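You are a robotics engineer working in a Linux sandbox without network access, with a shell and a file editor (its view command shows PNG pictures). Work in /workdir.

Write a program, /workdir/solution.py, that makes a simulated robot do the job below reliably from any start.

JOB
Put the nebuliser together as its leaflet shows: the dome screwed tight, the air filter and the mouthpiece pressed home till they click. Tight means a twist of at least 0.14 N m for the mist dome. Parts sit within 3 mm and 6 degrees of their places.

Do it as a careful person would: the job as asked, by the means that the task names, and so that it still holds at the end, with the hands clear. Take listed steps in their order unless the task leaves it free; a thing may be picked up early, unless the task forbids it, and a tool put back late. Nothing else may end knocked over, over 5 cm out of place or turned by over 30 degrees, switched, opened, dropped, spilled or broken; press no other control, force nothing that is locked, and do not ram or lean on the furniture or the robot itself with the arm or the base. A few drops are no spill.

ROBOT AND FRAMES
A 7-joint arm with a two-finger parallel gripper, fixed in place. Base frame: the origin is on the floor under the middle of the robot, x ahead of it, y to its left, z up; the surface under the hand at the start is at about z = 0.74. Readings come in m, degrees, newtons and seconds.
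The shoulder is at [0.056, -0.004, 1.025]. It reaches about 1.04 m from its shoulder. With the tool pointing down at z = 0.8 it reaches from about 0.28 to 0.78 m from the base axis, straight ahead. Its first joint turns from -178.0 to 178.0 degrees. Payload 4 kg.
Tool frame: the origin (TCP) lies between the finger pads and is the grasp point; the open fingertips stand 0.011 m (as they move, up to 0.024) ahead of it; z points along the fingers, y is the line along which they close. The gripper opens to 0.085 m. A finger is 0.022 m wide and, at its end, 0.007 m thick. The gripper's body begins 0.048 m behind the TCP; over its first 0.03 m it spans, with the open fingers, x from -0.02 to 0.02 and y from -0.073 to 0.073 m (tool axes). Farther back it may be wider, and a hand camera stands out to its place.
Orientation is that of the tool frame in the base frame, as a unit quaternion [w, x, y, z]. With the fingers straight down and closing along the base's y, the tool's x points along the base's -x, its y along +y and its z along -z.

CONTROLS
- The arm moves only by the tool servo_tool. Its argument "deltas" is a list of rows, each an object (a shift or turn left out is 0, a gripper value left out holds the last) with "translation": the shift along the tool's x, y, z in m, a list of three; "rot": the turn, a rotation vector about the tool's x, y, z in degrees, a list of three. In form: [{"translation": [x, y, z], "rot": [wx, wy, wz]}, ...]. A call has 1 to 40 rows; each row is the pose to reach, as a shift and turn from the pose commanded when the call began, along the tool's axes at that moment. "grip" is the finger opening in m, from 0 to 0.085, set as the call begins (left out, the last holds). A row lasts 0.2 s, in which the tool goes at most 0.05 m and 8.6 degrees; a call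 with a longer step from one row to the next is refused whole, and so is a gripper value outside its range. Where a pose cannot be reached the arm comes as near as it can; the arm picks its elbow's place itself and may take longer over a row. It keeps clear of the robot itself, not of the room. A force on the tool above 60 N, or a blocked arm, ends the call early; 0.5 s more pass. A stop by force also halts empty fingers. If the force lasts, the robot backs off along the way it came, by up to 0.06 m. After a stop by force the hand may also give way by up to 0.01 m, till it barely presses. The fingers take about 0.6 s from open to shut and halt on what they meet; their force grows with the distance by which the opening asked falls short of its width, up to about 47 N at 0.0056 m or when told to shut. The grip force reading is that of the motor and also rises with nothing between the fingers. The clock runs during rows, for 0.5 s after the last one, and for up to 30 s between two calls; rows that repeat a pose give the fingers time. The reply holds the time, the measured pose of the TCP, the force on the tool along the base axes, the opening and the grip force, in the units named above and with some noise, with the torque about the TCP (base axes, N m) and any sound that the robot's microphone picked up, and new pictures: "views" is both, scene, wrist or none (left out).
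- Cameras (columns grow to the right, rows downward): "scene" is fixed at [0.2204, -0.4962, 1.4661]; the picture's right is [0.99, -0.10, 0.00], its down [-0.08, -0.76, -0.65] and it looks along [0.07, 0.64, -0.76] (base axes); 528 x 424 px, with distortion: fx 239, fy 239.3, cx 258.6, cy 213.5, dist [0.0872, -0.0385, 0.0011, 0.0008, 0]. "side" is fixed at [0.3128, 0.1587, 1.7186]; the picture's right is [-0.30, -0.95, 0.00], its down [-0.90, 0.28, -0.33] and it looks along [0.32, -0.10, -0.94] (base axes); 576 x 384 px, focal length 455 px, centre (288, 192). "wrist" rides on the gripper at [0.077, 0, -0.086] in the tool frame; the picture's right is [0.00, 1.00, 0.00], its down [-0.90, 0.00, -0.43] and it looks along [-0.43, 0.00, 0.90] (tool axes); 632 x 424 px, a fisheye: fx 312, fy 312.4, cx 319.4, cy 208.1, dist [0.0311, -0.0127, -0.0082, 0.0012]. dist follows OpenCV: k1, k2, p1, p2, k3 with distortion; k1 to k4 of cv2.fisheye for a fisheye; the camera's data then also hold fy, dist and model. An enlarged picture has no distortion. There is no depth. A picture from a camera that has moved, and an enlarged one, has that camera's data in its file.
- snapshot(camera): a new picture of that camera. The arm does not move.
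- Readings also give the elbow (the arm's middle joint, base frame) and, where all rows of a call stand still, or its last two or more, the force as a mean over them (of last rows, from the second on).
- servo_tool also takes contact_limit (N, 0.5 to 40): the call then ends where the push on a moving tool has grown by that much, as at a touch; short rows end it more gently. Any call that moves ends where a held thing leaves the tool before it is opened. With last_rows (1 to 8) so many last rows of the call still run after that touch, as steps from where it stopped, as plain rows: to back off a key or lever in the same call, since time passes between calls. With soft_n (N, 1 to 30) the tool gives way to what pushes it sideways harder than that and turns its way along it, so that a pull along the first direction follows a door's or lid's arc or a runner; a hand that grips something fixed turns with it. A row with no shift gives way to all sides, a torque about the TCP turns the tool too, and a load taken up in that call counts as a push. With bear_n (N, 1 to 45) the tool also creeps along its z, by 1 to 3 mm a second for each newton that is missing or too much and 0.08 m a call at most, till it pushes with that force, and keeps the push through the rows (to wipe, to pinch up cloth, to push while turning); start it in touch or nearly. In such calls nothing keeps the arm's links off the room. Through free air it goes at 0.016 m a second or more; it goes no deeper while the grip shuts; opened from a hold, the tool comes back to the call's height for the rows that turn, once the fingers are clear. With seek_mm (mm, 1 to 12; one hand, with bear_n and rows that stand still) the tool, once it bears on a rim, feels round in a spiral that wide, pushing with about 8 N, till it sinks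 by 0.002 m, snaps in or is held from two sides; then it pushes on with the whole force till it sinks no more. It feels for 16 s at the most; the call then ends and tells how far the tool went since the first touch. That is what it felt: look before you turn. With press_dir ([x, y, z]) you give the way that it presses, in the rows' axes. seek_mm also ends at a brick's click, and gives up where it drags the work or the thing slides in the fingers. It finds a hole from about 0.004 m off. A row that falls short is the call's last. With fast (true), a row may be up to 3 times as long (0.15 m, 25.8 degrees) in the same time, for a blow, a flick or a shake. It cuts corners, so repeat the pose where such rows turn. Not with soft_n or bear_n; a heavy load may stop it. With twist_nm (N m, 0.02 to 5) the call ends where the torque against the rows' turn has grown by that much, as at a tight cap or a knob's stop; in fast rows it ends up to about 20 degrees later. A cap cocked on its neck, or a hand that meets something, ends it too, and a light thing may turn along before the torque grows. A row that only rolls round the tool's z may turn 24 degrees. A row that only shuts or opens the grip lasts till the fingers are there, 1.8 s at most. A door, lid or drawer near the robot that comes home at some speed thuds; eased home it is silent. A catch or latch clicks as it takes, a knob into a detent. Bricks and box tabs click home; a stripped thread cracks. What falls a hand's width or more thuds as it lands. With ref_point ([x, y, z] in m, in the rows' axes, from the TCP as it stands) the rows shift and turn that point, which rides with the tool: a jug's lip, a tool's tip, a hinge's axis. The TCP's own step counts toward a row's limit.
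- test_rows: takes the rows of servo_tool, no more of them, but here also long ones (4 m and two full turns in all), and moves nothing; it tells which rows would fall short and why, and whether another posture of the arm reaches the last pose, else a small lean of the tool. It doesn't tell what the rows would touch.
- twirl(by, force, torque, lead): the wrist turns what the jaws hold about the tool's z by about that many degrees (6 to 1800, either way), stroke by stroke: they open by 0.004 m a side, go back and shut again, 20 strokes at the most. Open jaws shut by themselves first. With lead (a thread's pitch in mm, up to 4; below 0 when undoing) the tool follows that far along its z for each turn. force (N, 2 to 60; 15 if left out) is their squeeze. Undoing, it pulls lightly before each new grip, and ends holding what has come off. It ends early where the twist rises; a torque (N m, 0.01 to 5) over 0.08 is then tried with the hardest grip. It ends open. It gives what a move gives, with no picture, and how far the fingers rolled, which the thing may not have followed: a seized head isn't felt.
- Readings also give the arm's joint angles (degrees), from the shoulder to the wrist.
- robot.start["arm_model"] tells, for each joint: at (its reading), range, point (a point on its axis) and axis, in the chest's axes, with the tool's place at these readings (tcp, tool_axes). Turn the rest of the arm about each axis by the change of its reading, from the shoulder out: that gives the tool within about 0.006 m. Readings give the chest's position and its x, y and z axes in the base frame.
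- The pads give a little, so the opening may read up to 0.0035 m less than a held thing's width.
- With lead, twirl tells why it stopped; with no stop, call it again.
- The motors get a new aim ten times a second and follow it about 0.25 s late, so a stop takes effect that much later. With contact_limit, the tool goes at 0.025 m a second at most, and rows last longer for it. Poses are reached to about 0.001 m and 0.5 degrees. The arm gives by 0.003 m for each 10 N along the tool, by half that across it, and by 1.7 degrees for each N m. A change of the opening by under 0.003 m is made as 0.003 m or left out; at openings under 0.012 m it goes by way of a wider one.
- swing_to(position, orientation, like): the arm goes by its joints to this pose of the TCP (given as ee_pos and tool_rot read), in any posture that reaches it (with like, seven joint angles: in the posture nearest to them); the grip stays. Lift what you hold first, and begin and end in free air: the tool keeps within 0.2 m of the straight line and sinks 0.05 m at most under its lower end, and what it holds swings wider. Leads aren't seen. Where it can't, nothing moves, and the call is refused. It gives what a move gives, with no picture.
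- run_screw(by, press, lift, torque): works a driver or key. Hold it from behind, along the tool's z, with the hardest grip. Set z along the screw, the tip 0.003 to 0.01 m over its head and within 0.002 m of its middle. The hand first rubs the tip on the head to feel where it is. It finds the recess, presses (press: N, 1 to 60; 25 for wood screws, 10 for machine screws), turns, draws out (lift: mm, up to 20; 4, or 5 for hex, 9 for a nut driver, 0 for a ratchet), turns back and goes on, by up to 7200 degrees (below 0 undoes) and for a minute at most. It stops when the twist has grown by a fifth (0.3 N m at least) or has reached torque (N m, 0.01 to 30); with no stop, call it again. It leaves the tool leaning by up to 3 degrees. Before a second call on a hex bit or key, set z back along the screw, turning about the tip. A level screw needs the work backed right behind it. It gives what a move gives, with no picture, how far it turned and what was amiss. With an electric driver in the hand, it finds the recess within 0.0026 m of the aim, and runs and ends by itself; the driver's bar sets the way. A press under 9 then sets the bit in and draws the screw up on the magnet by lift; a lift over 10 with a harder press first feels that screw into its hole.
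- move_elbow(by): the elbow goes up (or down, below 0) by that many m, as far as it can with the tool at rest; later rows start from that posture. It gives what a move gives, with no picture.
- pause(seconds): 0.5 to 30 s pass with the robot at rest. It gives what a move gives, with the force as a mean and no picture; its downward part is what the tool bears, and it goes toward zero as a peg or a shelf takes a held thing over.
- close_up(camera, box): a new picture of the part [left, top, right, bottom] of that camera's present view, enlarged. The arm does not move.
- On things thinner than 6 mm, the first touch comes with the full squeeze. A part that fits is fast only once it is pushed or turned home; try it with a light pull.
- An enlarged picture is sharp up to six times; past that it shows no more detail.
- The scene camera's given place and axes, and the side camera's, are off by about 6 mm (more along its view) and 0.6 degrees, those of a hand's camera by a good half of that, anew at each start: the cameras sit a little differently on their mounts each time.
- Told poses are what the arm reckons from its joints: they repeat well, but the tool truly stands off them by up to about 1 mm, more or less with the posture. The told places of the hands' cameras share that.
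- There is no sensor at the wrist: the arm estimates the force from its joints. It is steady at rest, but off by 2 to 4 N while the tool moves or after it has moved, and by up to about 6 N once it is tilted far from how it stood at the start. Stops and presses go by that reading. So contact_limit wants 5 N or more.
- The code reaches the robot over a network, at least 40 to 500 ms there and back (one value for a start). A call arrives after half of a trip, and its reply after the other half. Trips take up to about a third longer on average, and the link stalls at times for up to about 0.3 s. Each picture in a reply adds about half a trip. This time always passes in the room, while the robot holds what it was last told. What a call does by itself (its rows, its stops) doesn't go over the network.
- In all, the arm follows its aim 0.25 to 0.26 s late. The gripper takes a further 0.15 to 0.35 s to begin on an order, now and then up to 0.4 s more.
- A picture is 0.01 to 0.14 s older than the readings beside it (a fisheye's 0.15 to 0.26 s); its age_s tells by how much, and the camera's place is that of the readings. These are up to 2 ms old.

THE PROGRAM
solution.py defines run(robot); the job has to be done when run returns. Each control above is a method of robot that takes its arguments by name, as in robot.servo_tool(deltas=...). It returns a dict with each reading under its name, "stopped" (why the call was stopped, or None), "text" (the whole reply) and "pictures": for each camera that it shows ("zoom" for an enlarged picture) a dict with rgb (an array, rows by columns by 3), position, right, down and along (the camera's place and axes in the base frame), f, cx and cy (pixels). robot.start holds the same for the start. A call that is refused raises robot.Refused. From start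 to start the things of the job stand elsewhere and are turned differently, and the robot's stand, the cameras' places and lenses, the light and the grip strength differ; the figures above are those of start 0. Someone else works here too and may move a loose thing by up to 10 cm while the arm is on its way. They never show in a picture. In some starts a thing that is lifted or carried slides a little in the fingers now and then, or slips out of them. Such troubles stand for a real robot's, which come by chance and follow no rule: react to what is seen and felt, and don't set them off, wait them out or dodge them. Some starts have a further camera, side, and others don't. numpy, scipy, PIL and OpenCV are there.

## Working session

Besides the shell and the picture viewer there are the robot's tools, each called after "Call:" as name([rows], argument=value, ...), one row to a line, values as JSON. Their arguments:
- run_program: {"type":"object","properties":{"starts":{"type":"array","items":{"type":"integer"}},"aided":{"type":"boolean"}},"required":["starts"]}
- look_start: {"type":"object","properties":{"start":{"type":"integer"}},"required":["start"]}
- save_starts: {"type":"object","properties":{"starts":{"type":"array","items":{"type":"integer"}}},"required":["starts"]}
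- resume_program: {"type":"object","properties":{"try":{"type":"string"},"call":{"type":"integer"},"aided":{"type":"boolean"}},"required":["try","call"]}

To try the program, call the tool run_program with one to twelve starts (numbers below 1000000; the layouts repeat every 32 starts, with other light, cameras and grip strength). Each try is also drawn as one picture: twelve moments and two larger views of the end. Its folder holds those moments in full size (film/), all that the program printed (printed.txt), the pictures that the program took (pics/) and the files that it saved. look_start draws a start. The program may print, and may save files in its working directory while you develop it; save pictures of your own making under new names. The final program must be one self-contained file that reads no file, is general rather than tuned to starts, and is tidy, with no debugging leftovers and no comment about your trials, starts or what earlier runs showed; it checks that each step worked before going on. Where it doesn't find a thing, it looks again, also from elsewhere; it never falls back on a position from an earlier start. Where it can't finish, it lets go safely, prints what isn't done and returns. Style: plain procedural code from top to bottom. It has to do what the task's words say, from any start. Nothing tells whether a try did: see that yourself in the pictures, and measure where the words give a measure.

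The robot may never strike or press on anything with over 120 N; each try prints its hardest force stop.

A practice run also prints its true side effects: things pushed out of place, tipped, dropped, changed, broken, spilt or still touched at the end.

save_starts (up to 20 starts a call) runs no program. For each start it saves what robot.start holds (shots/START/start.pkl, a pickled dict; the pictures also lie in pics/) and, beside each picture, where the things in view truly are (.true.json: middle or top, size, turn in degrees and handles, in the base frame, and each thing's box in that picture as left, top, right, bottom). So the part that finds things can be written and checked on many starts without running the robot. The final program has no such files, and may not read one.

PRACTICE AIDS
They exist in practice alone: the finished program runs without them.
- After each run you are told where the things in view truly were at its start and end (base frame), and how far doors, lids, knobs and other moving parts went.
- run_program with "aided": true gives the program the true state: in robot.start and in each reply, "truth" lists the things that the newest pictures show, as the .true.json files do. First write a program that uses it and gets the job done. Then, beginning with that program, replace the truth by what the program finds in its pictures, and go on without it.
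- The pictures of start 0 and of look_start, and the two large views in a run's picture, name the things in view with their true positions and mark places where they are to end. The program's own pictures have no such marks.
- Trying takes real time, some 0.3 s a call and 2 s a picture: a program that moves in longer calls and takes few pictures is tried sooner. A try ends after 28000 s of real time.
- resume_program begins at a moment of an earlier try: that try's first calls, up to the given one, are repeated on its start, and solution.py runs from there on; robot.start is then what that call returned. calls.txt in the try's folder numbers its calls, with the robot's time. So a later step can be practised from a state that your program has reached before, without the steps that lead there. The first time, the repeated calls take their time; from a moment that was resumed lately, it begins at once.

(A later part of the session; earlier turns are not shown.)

View /workdir/tmp/m.png

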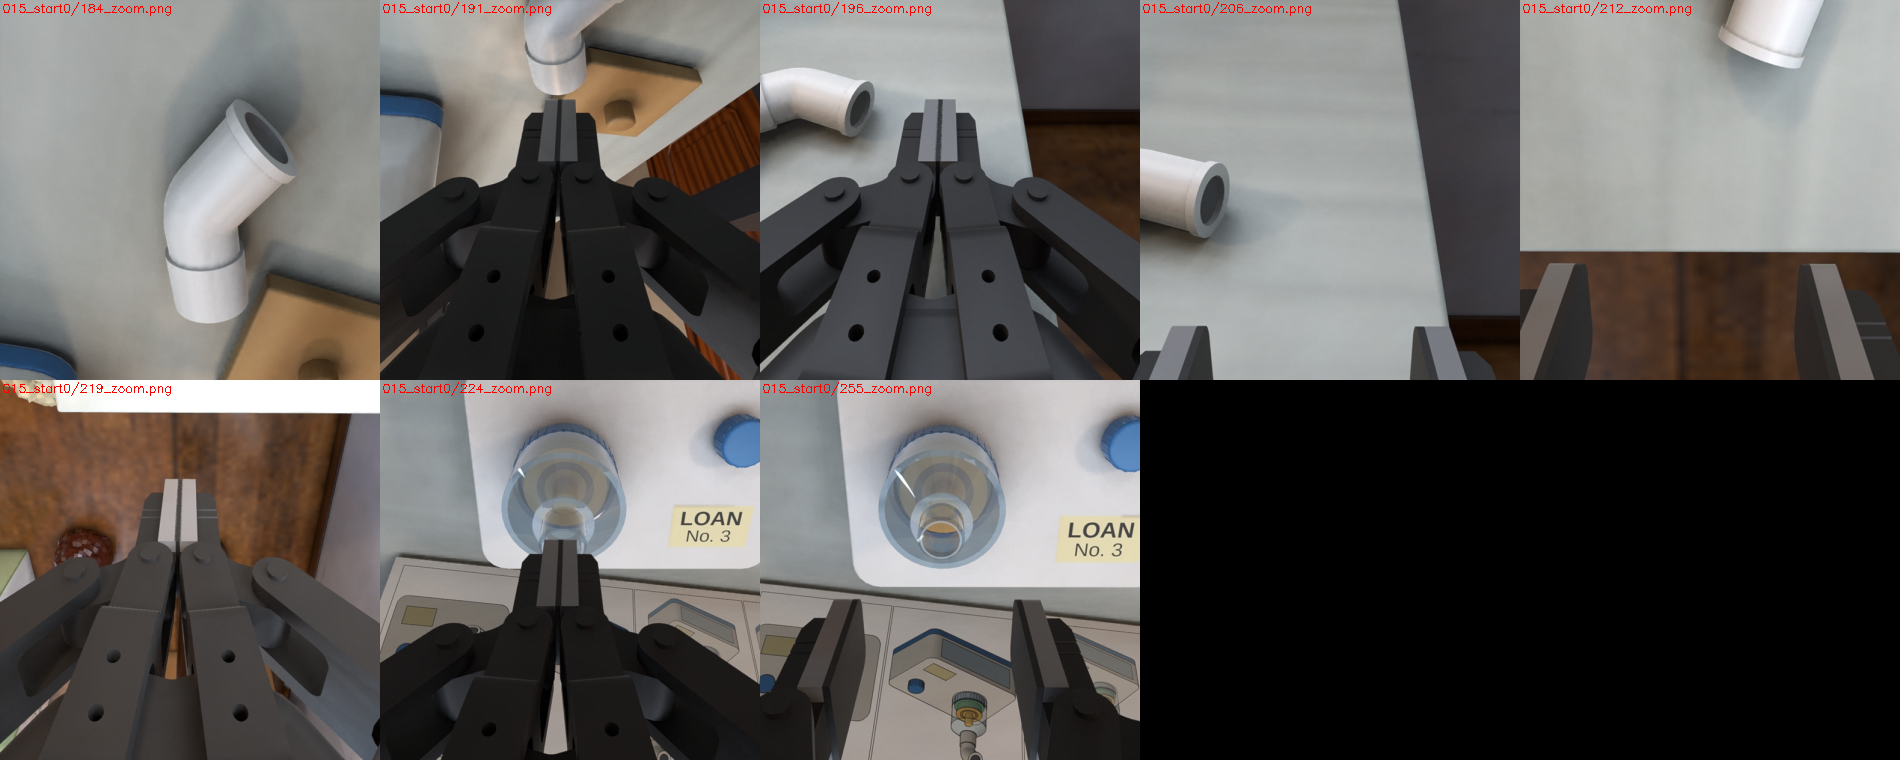

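```bash
cd /workdir; ls; cat devlib.py; cat exp/h.py; cat mk.sh
```

```text
devlib.py
exp
mk.sh
pics
runs
shots
solution.py
start0
tmp
import numpy as np, cv2, pickle
from scipy.spatial.transform import Rotation as Rot
DOWN=np.array([[-1,0,0],[0,1,0],[0,0,-1.]])
CAM=np.array([0.077,0,-0.086])
class S: pass
def quat(R):
    x,y,z,w=Rot.from_matrix(R).as_quat(); return [float(w),float(x),float(y),float(z)]
def note(r):
    S.last=r
    if 'ee_pos' in r:
        S.p=np.array(r['ee_pos']); w,x,y,z=r['tool_rot']; S.R=Rot.from_quat([x,y,z,w]).as_matrix(); S.r=r
    return r
def init(robot):
    S.robot=robot; note(robot.start); S.n=0
def ori(yaw,tilt=0):
    return Rot.from_euler('z',yaw,degrees=True).as_matrix()@Rot.from_euler('y',-tilt,degrees=True).as_matrix()@DOWN
def rows(p,R,step=0.04,turn=8):
    t=S.R.T@(np.array(p)-S.p); w=Rot.from_matrix(S.R.T@R).as_rotvec(degrees=True)
    n=int(max(1,np.ceil(np.linalg.norm(t)/step),np.ceil(np.linalg.norm(w)/turn)))
    return [{'translation':[float(v) for v in t*(i+1)/n],'rot':[float(v) for v in w*(i+1)/n]} for i in range(n)]
def move(p,R=None,step=0.04,turn=8,**k):
    R=S.R if R is None else R
    rs=rows(p,R,step,turn)
    while len(rs)>40:
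        note(S.robot.servo_tool(deltas=rs[:40],**k)); rs=rows(p,R,step,turn)
    return note(S.robot.servo_tool(deltas=rs,**k))
def swing(p,R,**k):
    return note(S.robot.swing_to(position=[float(v) for v in p],orientation=quat(R),**k))
def grip(w,n=1):
    return note(S.robot.servo_tool(deltas=[{}]*n,grip=w))
def proj(p,P):
    d=np.array(P)-p['position']; v=np.array([d@p['right'],d@p['down'],d@p['along']])
    r=np.hypot(v[0],v[1]); th=np.arctan2(r,v[2]); k=p['dist']
    td=th*(1+k[0]*th**2+k[1]*th**4+k[2]*th**6+k[3]*th**8)
    return p['cx']+p['f']*td*v[0]/r, p['cy']+p['fy']*td*v[1]/r
def wristcam():
    p0=S.robot.start['pictures']['wrist'] if 'wrist' in S.robot.start.get('pictures',{}) else dict(f=312,fy=312.4,cx=319.4,cy=208.1,dist=[0.0311,-0.0127,-0.0082,0.0012])
    return dict(p0,position=S.p+S.R@CAM,right=S.R[:,1],down=S.R@[-0.9023,0,-0.4311],along=S.R@[-0.4311,0,0.9023])
def zoom(P,rad,name=None):
    c=wristcam(); x,y=proj(c,P); h=max(30,rad/np.linalg.norm(np.array(P)-c['position'])*c['f'])
    r=S.robot.close_up(camera='wrist',box=[int(max(0,x-h)),int(max(0,y-h)),int(min(632,x+h)),int(min(424,y+h))])
    z=dict(r['pictures']['zoom']); z['tp']=S.p.copy(); z['tR']=S.R.copy(); z['truth']=r.get('truth'); z['q']=S.r['joint angles']; z['width']=S.r['width']
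    if name: pickle.dump(z,open(f'{name}.pkl','wb'))
    return z
def show(tag=''):
    r=S.r; print(tag,'t',r['clock'],'p',r['ee_pos'],'F',r['ft_force'],'M',r['moment'],'w',r['width'],'ff',r['finger_force'],'stop',r['stopped'],'q',r['joint angles'],{k:v for k,v in r.items() if k not in('clock','ee_pos','tool_rot','ft_force','moment','width','finger_force','stopped','joint angles','elbow','chest position','chest axes','text','pictures','truth','arm_model')})
def viewpose(P,yaw,tilt,dist,off=12):
    R=ori(yaw,tilt); a=np.radians(25.5-off); d=R@np.array([-np.sin(a),0,np.cos(a)])
    return np.array(P)-d*dist-R@CAM,R
def sh(tag=''):
    r=S.r; extra=[l for l in r['text'].split('\n') if not l.startswith(('clock','ee_pos','tool_rot','ft_force','moment','width','finger_force','joint','elbow','chest','mean force'))]
    print(tag,r['clock'],r['ee_pos'],'F',r['ft_force'],'M',r['moment'],'w',r['width'],r['finger_force'],extra)
def tru(n):
    for t in S.robot.snapshot(camera='scene')['truth']:
        if t['name'] in n: print('   TRUTH',t['name'],t['centre'],t['yaw'],t['tilt'])
N=np.array([.7163,-.0536,.74]); NR=Rot.from_euler('z',93.6,degrees=True).as_matrix()
H=N+NR@[.058,.026,.07]; C=N+NR@[-.04,.005,.07]
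def pick(p,w,R):
    swing(np.array(p)*[1,1,0]+[0,0,.92],R); move(np.array(p)+[0,0,.04],R,grip=w); move(p,R); move(p,R); grip(0); sh('grip'); move(np.array(p)*[1,1,0]+[0,0,.9],R)
#!/bin/bash
cat devlib.py exp/h.py "$1" > solution.py
```

```bash
cd /workdir; cat tmp/geo.py; cat tmp/geo3.py; cat tmp/mont.py; cat tmp/lay.py
```

```text
import numpy as np, cv2, pickle, glob, sys
from scipy.spatial.transform import Rotation as Rot
from scipy.optimize import least_squares
from scipy.ndimage import map_coordinates
def frame(axis):
    z=np.array(axis,float); z/=np.linalg.norm(z); x=np.array([1.,0,0]); x-=z*(x@z); x/=np.linalg.norm(x); return np.c_[x,np.cross(z,x),z]
def lathe(prof,o=(0,0,0),axis=(0,0,1),rings=None,solid=True):
    p=np.array(prof,float)/1000
    return dict(p=p,o=np.array(o)/1000,F=frame(axis),rings=range(len(p)) if rings is None else rings,solid=solid)
def hidden(model,P,C):
    hid=np.zeros(len(P),bool)
    for L in model:
        if 'p' not in L or not L['solid']: continue
        a=(P-L['o'])@L['F']; d=(C-L['o'])@L['F']-a; d/=np.linalg.norm(d,axis=1)[:,None]
        for (r0,z0),(r1,z1) in zip(L['p'][:-1],L['p'][1:]):
            if abs(z1-z0)<1e-6:
                t=(z0-a[:,2])/(d[:,2]+1e-12); r=np.hypot(*(a+d*t[:,None])[:,:2].T)
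                hid|=(t>1e-3)&(r>min(r0,r1))&(r<max(r0,r1)); continue
            k=(r1-r0)/(z1-z0); e=r0+k*(a[:,2]-z0); g=k*d[:,2]
            A=d[:,0]**2+d[:,1]**2-g*g; B=a[:,0]*d[:,0]+a[:,1]*d[:,1]-e*g; Cc=a[:,0]**2+a[:,1]**2-e*e
            q=B*B-A*Cc; s=np.sqrt(np.maximum(q,0))
            for t in ((-B+s)/(A+1e-12),(-B-s)/(A+1e-12)):
                z=a[:,2]+t*d[:,2]; hid|=(q>0)&(t>1e-3)&(z>min(z0,z1))&(z<max(z0,z1))
    return hid
def samples(model,C,step=0.0015):
    S=[]
    for i,L in enumerate(model):
        if 'line' in L:
            for j in range(len(L['line'])-1): S+= [(i,j,u,0,2) for u in np.linspace(.1,.9,L.get('n',3))]
            continue
        c=(C-L['o'])@L['F']
        for j in L['rings']:
            r=L['p'][j,0]
            if r>0: S+=[(i,j,0,a,0) for a in np.linspace(0,2*np.pi,int(2*np.pi*r/step),endpoint=False)]
        for j,((r0,z0),(r1,z1)) in enumerate(zip(L['p'][:-1],L['p'][1:])):
            if z1-z0<1e-3: continue
            q=(r0+(r1-r0)/(z1-z0)*(c[2]-z0))/np.hypot(c[0],c[1])
            if abs(q)<1:
                n=int(np.ceil((z1-z0)/step))
                for s in (1,-1): S+=[(i,j,(u+.5)/n,np.arctan2(c[1],c[0])+s*np.arccos(q),1) for u in range(n)]
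    S=np.array(S); P,T=points(model,S)
    return S[~hidden(model,P,C)]
def points(model,S):
    P=np.zeros((len(S),3)); T=P.copy()
    for i,L in enumerate(model):
        m=S[:,0]==i; j=S[m,1].astype(int); u=S[m,2]; a=S[m,3]
        if 'line' in L:
            T[m]=L['line'][j+1]-L['line'][j]; P[m]=L['line'][j]+T[m]*u[:,None]; continue
        d=L['p'][np.minimum(j+1,len(L['p'])-1)]-L['p'][j]; rz=L['p'][j]+d*u[:,None]
        P[m]=np.c_[rz[:,0]*np.cos(a),rz[:,0]*np.sin(a),rz[:,1]]@L['F'].T+L['o']
        T[m]=np.where((S[m,4]==0)[:,None],np.c_[-np.sin(a),np.cos(a),0*a],np.c_[d[:,0]*np.cos(a),d[:,0]*np.sin(a),d[:,1]])@L['F'].T
    return P,T/np.linalg.norm(T,axis=1)[:,None]
def cam(v,d):
    R=np.c_[v['right'],v['down'],v['along']]; R=Rot.from_matrix(R).as_matrix()
    return v['position']+R@d[:3], R@Rot.from_rotvec(d[3:]).as_matrix()
def proj(v,d,P):
    c,R=cam(v,d); q=(P-c)@R; return q[:,:2]/q[:,2:]*v['f']+[v['cx'],v['cy']]
def prep(v):
    g=cv2.GaussianBlur(np.sqrt(v['rgb'].astype(np.float32)*255),(0,0),1.0)
    v['gx']=cv2.Sobel(g,cv2.CV_32F,1,0,scale=1/8); v['gy']=cv2.Sobel(g,cv2.CV_32F,0,1,scale=1/8)
def search(v,uv,n,rng):
    s=np.arange(-int(rng)-1,int(rng)+1.01,0.5); X=(uv[:,None]+n[:,None]*s[None,:,None]).astype(np.float32)
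    gx=cv2.remap(v['gx'],X[...,0],X[...,1],cv2.INTER_LINEAR); gy=cv2.remap(v['gy'],X[...,0],X[...,1],cv2.INTER_LINEAR)
    gn=np.linalg.norm(gx*n[:,0,None,None]+gy*n[:,1,None,None],axis=2); gt=np.linalg.norm(gx*n[:,1,None,None]-gy*n[:,0,None,None],axis=2)
    pk=np.zeros(gn.shape,bool); pk[:,1:-1]=(gn[:,1:-1]>=gn[:,:-2])&(gn[:,1:-1]>gn[:,2:])
    sc=np.where(pk&(gn>2.5*gt)&(gn>1.0),gn/(gn+4)*np.exp(-.5*(s/rng)**2*2),0); k=sc.argmax(1); r=np.arange(len(k))
    kk=np.clip(k,1,len(s)-2); a,b,c=gn[r,kk-1],gn[r,kk],gn[r,kk+1]
    return s[k]+0.25*(a-c)/np.minimum(a-2*b+c,-1e-6)*(sc[r,k]>0), np.where(sc[r,k]>0,b/(b+4),0)
def rrect(a,b,r,z,n=5):
    out=[]
    for k,(sx,sy) in enumerate([(1,1),(-1,1),(-1,-1),(1,-1)]):
        t=np.radians(np.linspace(0,90,n)+90*k); arc=np.c_[sx*(a-r)+r*np.cos(t),sy*(b-r)+r*np.sin(t),z+0*t]
        if out: out+=list(np.linspace(out[-1],arc[0],12)[1:-1])
        out+=list(arc)
    out+=list(np.linspace(out[-1],out[0],12)[1:])
    return dict(line=np.array(out)/1000,n=2)
def mouth(g):
    a=np.radians(g['ang']); n=4; parts=[lathe([(g['ri'],g['h']-3),(g['ri'],0),(g['r'],0),(g['r'],g['h']),(g['rt'],g['h']),(g['rt'],g['h']+g['s'])],rings=[1,2,3])]
    c=np.array([0,0,g['h']+g['s']]); pt=lambda t:c+g['rb']*np.array([0,-(1-np.cos(t)),np.sin(t)])
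    for i in range(n):
        p0,p1=pt(a*i/n),pt(a*(i+1)/n); parts.append(lathe([(g['rt'],0),(g['rt'],np.linalg.norm(p1-p0))],p0,p1-p0,rings=[]))
    L=g['L']; parts.append(lathe([(g['rt'],0),(g['rt'],L-g['lip']),(g['rl'],L-g['lip']),(g['rl'],L),(g['rm'],L),(0,L)],pt(a),[0,-np.sin(a),np.cos(a)],rings=[3,4]))
    return parts
B={
'ter':(lambda g:[lathe([(0,0),(g['rp'],0.5),(g['rp'],g['h1']),(g['r'],g['h1']),(g['r'],g['h']-1.5),(g['r']-.5,g['h']-.4),(0,g['h'])],rings=[1,3,5])],dict(rp=9.2,h1=14,r=13.3,h=28)),
'cup':(lambda g:[lathe([(0,0),(g['r0'],0),(g['r1'],g['h1']),(g['rf'],g['h1']),(g['rf'],g['h2']),(g['r'],g['h2']),(g['r'],g['h']),(g['ri'],g['h']),(g['ri']-5,5)],rings=[1,3,4,6,7])],dict(r0=14.5,r1=19.5,h1=26,rf=25,h2=28,r=21,h=40,ri=18.5)),
'fle':(lambda g:[lathe([(0,0),(g['r0'],0),(g['r1'],g['h1']),(g['r'],g['h1']),(g['r'],g['h2']),(g['a'],g['h2']),(g['b'],g['h2']),(g['rs'],g['h2']),(g['rs'],g['h']-1.5),(g['rs']-.6,g['h']-.4),(0,g['h'])],rings=[1,3,4,5,6,9])],dict(r0=14,r1=18,h1=7,r=22,h2=9,a=15,b=11,rs=6.3,h=28)),
'ome':(lambda g:[lathe([(g['r'],0),(g['r'],g['h1']),(g['rb'],g['h1']),(g['rb'],g['h2']),(g['r3'],g['h3']),(g['rs'],g['h3']),(g['rs'],g['h']-1),(0,g['h'])],rings=[0,1,3,4,6])],dict(r=29.3,h1=16,rb=28.5,h2=53,r3=12.5,h3=65,rs=9,h=82)),
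'ece':(mouth,dict(ri=10,r=13,h=22,rt=11,s=4,rb=16,ang=50,L=24,lip=3,rl=12.5,rm=8)),
'peg':(lambda g:[lathe([(g['r'],g['h1']),(g['r'],g['h']-1),(g['r']-.5,g['h']-.3),(0,g['h'])],rings=[0,2]),rrect(g['a'],g['a'],1,g['h1'],2)],dict(r=8.5,h1=12,h=24,a=35)),
'ser':(lambda g:[rrect(g['a'],g['b'],g['c'],g['h']),lathe([(g['r'],g['h']),(g['r'],g['H']),(g['ri'],g['H']),(g['ri'],g['h']-10)],(g['cx'],g['cy'],0),rings=[1,2]),lathe([(g['rh'],g['h'])],(g['hx'],g['hy'],0)),dict(line=np.array([[g['x0'],g['y0'],g['h']],[g['x1'],g['y0'],g['h']],[g['x1'],g['y1'],g['h']],[g['x0'],g['y1'],g['h']],[g['x0'],g['y0'],g['h']]])/1000,n=15)],dict(a=94.5,b=64.5,c=16,h=70,H=82,r=26,ri=22.5,cx=-40,cy=0,rh=10.5,hx=58,hy=26,x0=27,x1=77,y0=-47,y1=-17)),
}
def pose(x): return Rot.from_rotvec(x[3:]).as_matrix(),x[:3]
def draw(v,d,model,x):
    R,t=pose(x); S=samples(model,(cam(v,d)[0]-t)@R); P,_=points(model,S); im=v['rgb'][...,::-1].copy()
    for u in proj(v,d,P@R.T+t): cv2.circle(im,(int(u[0]*16),int(u[1]*16)),16,(0,0,255),-1,cv2.LINE_AA,4)
    return im
def shift(v,uv,n,rng):
    st=max(1,rng/20); g=np.arange(-rng,rng+.1,st); D=np.stack(np.meshgrid(g,g),-1).reshape(-1,1,2); X=(uv+D).astype(np.float32)
    gx=cv2.remap(v['gx'],X[...,0],X[...,1],cv2.INTER_LINEAR); gy=cv2.remap(v['gy'],X[...,0],X[...,1],cv2.INTER_LINEAR)
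    gn=np.linalg.norm(gx*n[:,0,None]+gy*n[:,1,None],axis=2); gt=np.linalg.norm(gx*n[:,1,None]-gy*n[:,0,None],axis=2)
    sc=np.maximum(gn-2*gt,0); sc=cv2.GaussianBlur((sc/(sc+3)).mean(1).reshape(len(g),-1),(0,0),1)
    return D[sc.argmax()]
def fit(objs,d,rngs,dims=True,fitcam=True,coarse=0):
    for rng in rngs:
        obs=[]
        for o in objs:
            m=B[o['k']][0](G[o['k']]); R,t=pose(o['x'])
            for v in o['views']:
                c=cam(v,d)[0]; S=samples(m,(c-t)@R); P,T=points(m,S); P=P@R.T+t; uv=proj(v,d,P); tt=proj(v,d,P+1e-4*T@R.T)-uv; n=tt[:,::-1]*[1,-1]/np.linalg.norm(tt,axis=1)[:,None]
                sc=v['f']/((t-c)@v['along'])/1000
                sh=shift(v,uv,n,coarse*sc) if coarse else 0; uv=uv+sh
                s,w=search(v,uv,n,max(1.5,rng*sc)); k=w>0
                obs.append((o,v,S[k],(uv+n*s[:,None])[k],n[k],w[k]/sc))
        keys=[(k,n) for k in sorted({o['k'] for o in objs}) for n in G[k]] if dims else []
        x0=np.r_[d,np.concatenate([o['x'] for o in objs]),[G[k][n] for k,n in keys]]
        def unpack(x):
            for i,o in enumerate(objs): o['x']=x[6+6*i:12+6*i]
            for (k,n),val in zip(keys,x[6+6*len(objs):]): G[k][n]=val
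        def res(x):
            unpack(x); ms={k:B[k][0](G[k]) for k in {o['k'] for o in objs}}; out=[]
            for o,v,S,uv,n,w in obs:
                R,t=pose(o['x']); e=((proj(v,x[:6],points(ms[o['k']],S)[0]@R.T+t)-uv)*n).sum(1)*w
                c=max(rng/3,coarse); out.append(np.sign(e)*c*np.sqrt(np.log1p((e/c)**2)))
            out.append((x[:6]-d)*(10 if fitcam else 1e5))
            for o in objs:
                R,t=pose(o['x'])
                if o['k'] not in('ome','ece'): out.append(np.r_[R[2,:2]*1e3,(t[2]-.74)*1e4])
            out.append((x[6:6+6*len(objs)]-x0[6:6+6*len(objs)])*1.0); out.append((x[6+6*len(objs):]-x0[6+6*len(objs):])*0.2)
            return np.concatenate(out)
        x=x0.copy()
        for it in range(3):
            r=res(x); J=np.stack([(res(x+1e-6*e)-r)/1e-6 for e in np.eye(len(x))],1); x=x-np.linalg.lstsq(J,r,rcond=None)[0]
        r=res(x); d=x[:6]; print(rng,np.sqrt((r**2).mean()).round(3),(d[:3]*1000).round(2),np.degrees(d[3:]).round(3))
    return d
G={k:dict(v[1]) for k,v in B.items()}
from geo import *
import geo
def up(x,y,yaw=0): return np.r_[x,y,.74,0,0,np.radians(yaw)]
RC=np.array([[0,1,0],[-.9026,0,-.4305],[-.4305,0,.9026]]).T; PC=np.array([.077,0,-.0857])
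def fingers(g,st):
    w=g['w'+st]; z0=g['z'+st]; z1=z0+g['len']; x=11; t=g['t']; s=g['s']; out=[]
    for q in (1,-1):
        L=[((x,w+s,z0+1),(x,w+s,z1-6)),((x,w+t,z0+1),(x,w+t,z1-6)),((x,w+s+.3,z0),(x,w+t-.3,z0))]
        L+=[((x-g['c'],w+.5,z1-g['c']),(x-g['c'],w+t-.5,z1-g['c']))]
        if st!='s': L+=[((-x,w,z0+1),(-x,w,z1-6)),((-x+1,w,z0),(x-1,w,z0))]
        if st=='o': L+=[((-x+6,w,z1),(x-6,w,z1)),((x,w,z0+1),(x,w,z1-6))]
        for a,b in L: out.append(dict(line=np.array([a,b])*[1,q,1]/1000,n=max(4,int(np.linalg.norm(np.subtract(a,b))))))
    if st=='o':
        for q in (1,-1): out.append(dict(line=np.array([(g['px'],g['py']-8,g['pz']),(g['px'],g['py']-1,g['pz'])])*[1,q,1]/1000,n=5))
    return out
FG=dict(wo=42.55,wh=20,ws=0,zo=-26.5,zh=-15.5,zs=-13.5,len=37.5,t=7.5,s=1.2,c=.4,px=19.5,py=18,pz=-62)
runs={0:up(.716,-.053,94),4:up(.586,-.004,92),7:up(.565,-.095,85),13:up(.552,-.029,-87)}
D={0:[1.76,.59,-1.93,-.009,.641,-.17],4:[-.43,-1.22,1.77,.106,.494,.051],7:[.29,-3.88,-4.93,-.099,.476,-.393],13:[-.4,-2.42,-2.45,-.089,.102,.405]}
D={s:np.r_[np.array(d[:3])/1000,np.radians(d[3:])] for s,d in D.items()}
def load(s,n):
    v=pickle.load(open(f'../runs/007_start{s}/{n}.pkl','rb')); prep(v); return v
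def toolview(v): return dict(v,position=PC,right=RC[:,0],down=RC[:,1],along=RC[:,2])
FV={s:[(toolview(load(s,n)),st) for n,st in (('L','o'),('R','o'),('shut','s'),('half','h'))] for s in runs}
def dr():
    ims=[draw(v,D[s],fingers(FG,st)[:-2 if st=='o' else None],np.zeros(6)) for s in (0,7) for v,st in FV[s]]
    cv2.imwrite('m.png',cv2.resize(np.vstack([np.hstack([(255*(i/255)**.6).astype(np.uint8) for i in ims[k*4:k*4+4]]) for k in range(2)]),None,fx=.75,fy=.75,interpolation=cv2.INTER_AREA))
keys=['wo','wh','ws','zh','zs','len','t','s','c']
for rng,co in ((1,3),(.7,1),(.5,0),(.5,0),(.3,0),(.3,0)):
    obs=[]
    for s in runs:
        for v,st in FV[s]:
            m=fingers(FG,st)[:-2 if st=='o' else None]; S=samples(m,PC); P,T=points(m,S); uv=proj(v,D[s],P); k=((uv>5)&(uv<627)).all(1); S,P,T,uv=S[k],P[k],T[k],uv[k]
            tt=proj(v,D[s],P+1e-4*T)-uv; n=tt[:,::-1]*[1,-1]/np.linalg.norm(tt,axis=1)[:,None]; sc=v['f']/100
            if co: uv=uv+shift(v,uv,n,co*sc)
            e,w=search(v,uv,n,rng*sc); k=w>0; obs.append((s,v,st,S[k],(uv+n*e[:,None])[k],n[k],w[k]/sc))
    x=np.r_[np.concatenate([D[s] for s in runs]),[FG[k] for k in keys]]
    def res(x):
        for i,s in enumerate(runs): D[s]=x[6*i:6*i+6]
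        for k,val in zip(keys,x[24:]): FG[k]=val
        c=max(rng/3,co); out=[]
        for s,v,st,S,uv,n,w in obs:
            e=((proj(v,D[s],points(fingers(FG,st),S)[0])-uv)*n).sum(1)*w; out.append(np.sign(e)*c*np.sqrt(np.log1p((e/c)**2)))
        return np.concatenate(out+[[(FG['wo']-42.55)*10]])
    for it in range(4):
        r=res(x); J=np.stack([(res(x+1e-6*e)-r)/1e-6 for e in np.eye(len(x))],1); x=x-np.linalg.lstsq(J,r,rcond=None)[0]
    r=res(x); print(rng,r.std().round(3),{k:round(float(FG[k]),2) for k in keys})
for s in runs: print(s,(D[s][:3]*1000).round(2),np.degrees(D[s][3:]).round(3))
dr()
pickle.dump(D,open('cams.pkl','wb'))
f0=B['ser'][0]
B['ser']=(lambda g:[p for i,p in enumerate(f0(g)) if i!=1],None)
G['ser']=dict(a=95,b=65,c=16,h=70,H=82,r=26,ri=22.5,cx=-40,cy=4,rh=10.5,hx=58,hy=26,x0=27,x1=77,y0=-47,y1=-17)
def free(v,d,x):
    m=B['ser'][0](G['ser'])
    for rng,co in ((2,6),(1.5,0),(1,0),(.7,0)):
        R,t=pose(x); c=cam(v,d)[0]; S=samples(m,(c-t)@R); P0,T=points(m,S); P=P0@R.T+t; uv=proj(v,d,P); tt=proj(v,d,P+1e-4*T@R.T)-uv; n=tt[:,::-1]*[1,-1]/np.linalg.norm(tt,axis=1)[:,None]; sc=v['f']/((t-c)@v['along'])/1000
        if co: uv=uv+shift(v,uv,n,co*sc)
        e,w=search(v,uv,n,max(1.5,rng*sc)); uv=uv+n*e[:,None]
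        o=least_squares(lambda x:((proj(v,d,P0@pose(x)[0].T+x[:3])-uv)*n).sum(1)*w/sc,x,loss='cauchy',f_scale=max(rng/4,co)); x=o.x
    R,t=pose(x); return np.r_[(t+R@[0,0,.07])*1000,np.degrees(R[:2,2]),o.fun.std()]
for s in runs:
    out=[]
    for i in range(8):
        v=load(s,f'ser{i}'); v['position']=v['tp']+np.c_[v['right'],v['down'],v['along']]@RC.T@PC
        out.append(free(v,D[s],runs[s]))
    np.set_printoptions(suppress=True,linewidth=200); print(s); print(np.array(out).round(2).T)
import sys,cv2,numpy as np
# usage: mont.py out cols size [rot] files...
out=sys.argv[1]; cols=int(sys.argv[2]); size=int(sys.argv[3]); fs=sys.argv[4:]
rot=False
if fs[0]=='rot': rot=True; fs=fs[1:]
ims=[]
for f in fs:
    i=cv2.imread(f)
    if rot: i=i[::-1,::-1].copy()
    s=size/max(i.shape[:2]); i=cv2.resize(i,None,fx=s,fy=s,interpolation=cv2.INTER_AREA if s<1 else cv2.INTER_CUBIC)
    cv2.putText(i,'/'.join(f.split('/')[-3::2])[-26:],(2,12),0,0.4,(0,0,255),1)
    ims.append(i)
H=max(i.shape[0] for i in ims); W=max(i.shape[1] for i in ims)
rows=(len(ims)+cols-1)//cols
M=np.zeros((rows*H,cols*W,3),np.uint8)
for k,i in enumerate(ims): M[k//cols*H:k//cols*H+i.shape[0],k%cols*W:k%cols*W+i.shape[1]]=i
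cv2.imwrite(out,M)
import json,glob,pickle,numpy as np,cv2
for s in range(32):
    th={}
    for f in glob.glob(f'shots/{s}/pics/*.true.json'):
        for t in json.load(open(f))['things']:
            if t['name'] not in th or 'size' in t: th[t['name']]=t
    d=pickle.load(open(f'shots/{s}/start.pkl','rb'))
    print(s, d['ee_pos'], list(d['pictures']), end=' ')
    for n,t in th.items():
        if 'size' in t: print('|',n[:3]+n[-3:],*t['centre'][:2],int(t['yaw']),t['tilt'] or '',end='')
        else: print('|',t,end='')
    print()
for k in range(4):
    ims=[cv2.imread(f'shots/{s}/pics/000_wrist.png') for s in range(k*8,k*8+8)]
    ims=[cv2.resize(i,(632,424)) for i in ims]+[np.zeros((424,632,3),np.uint8)]
    cv2.imwrite(f'tmp/w{k}.png',np.vstack([np.hstack(ims[i*3:i*3+3]) for i in range(3)]))
```

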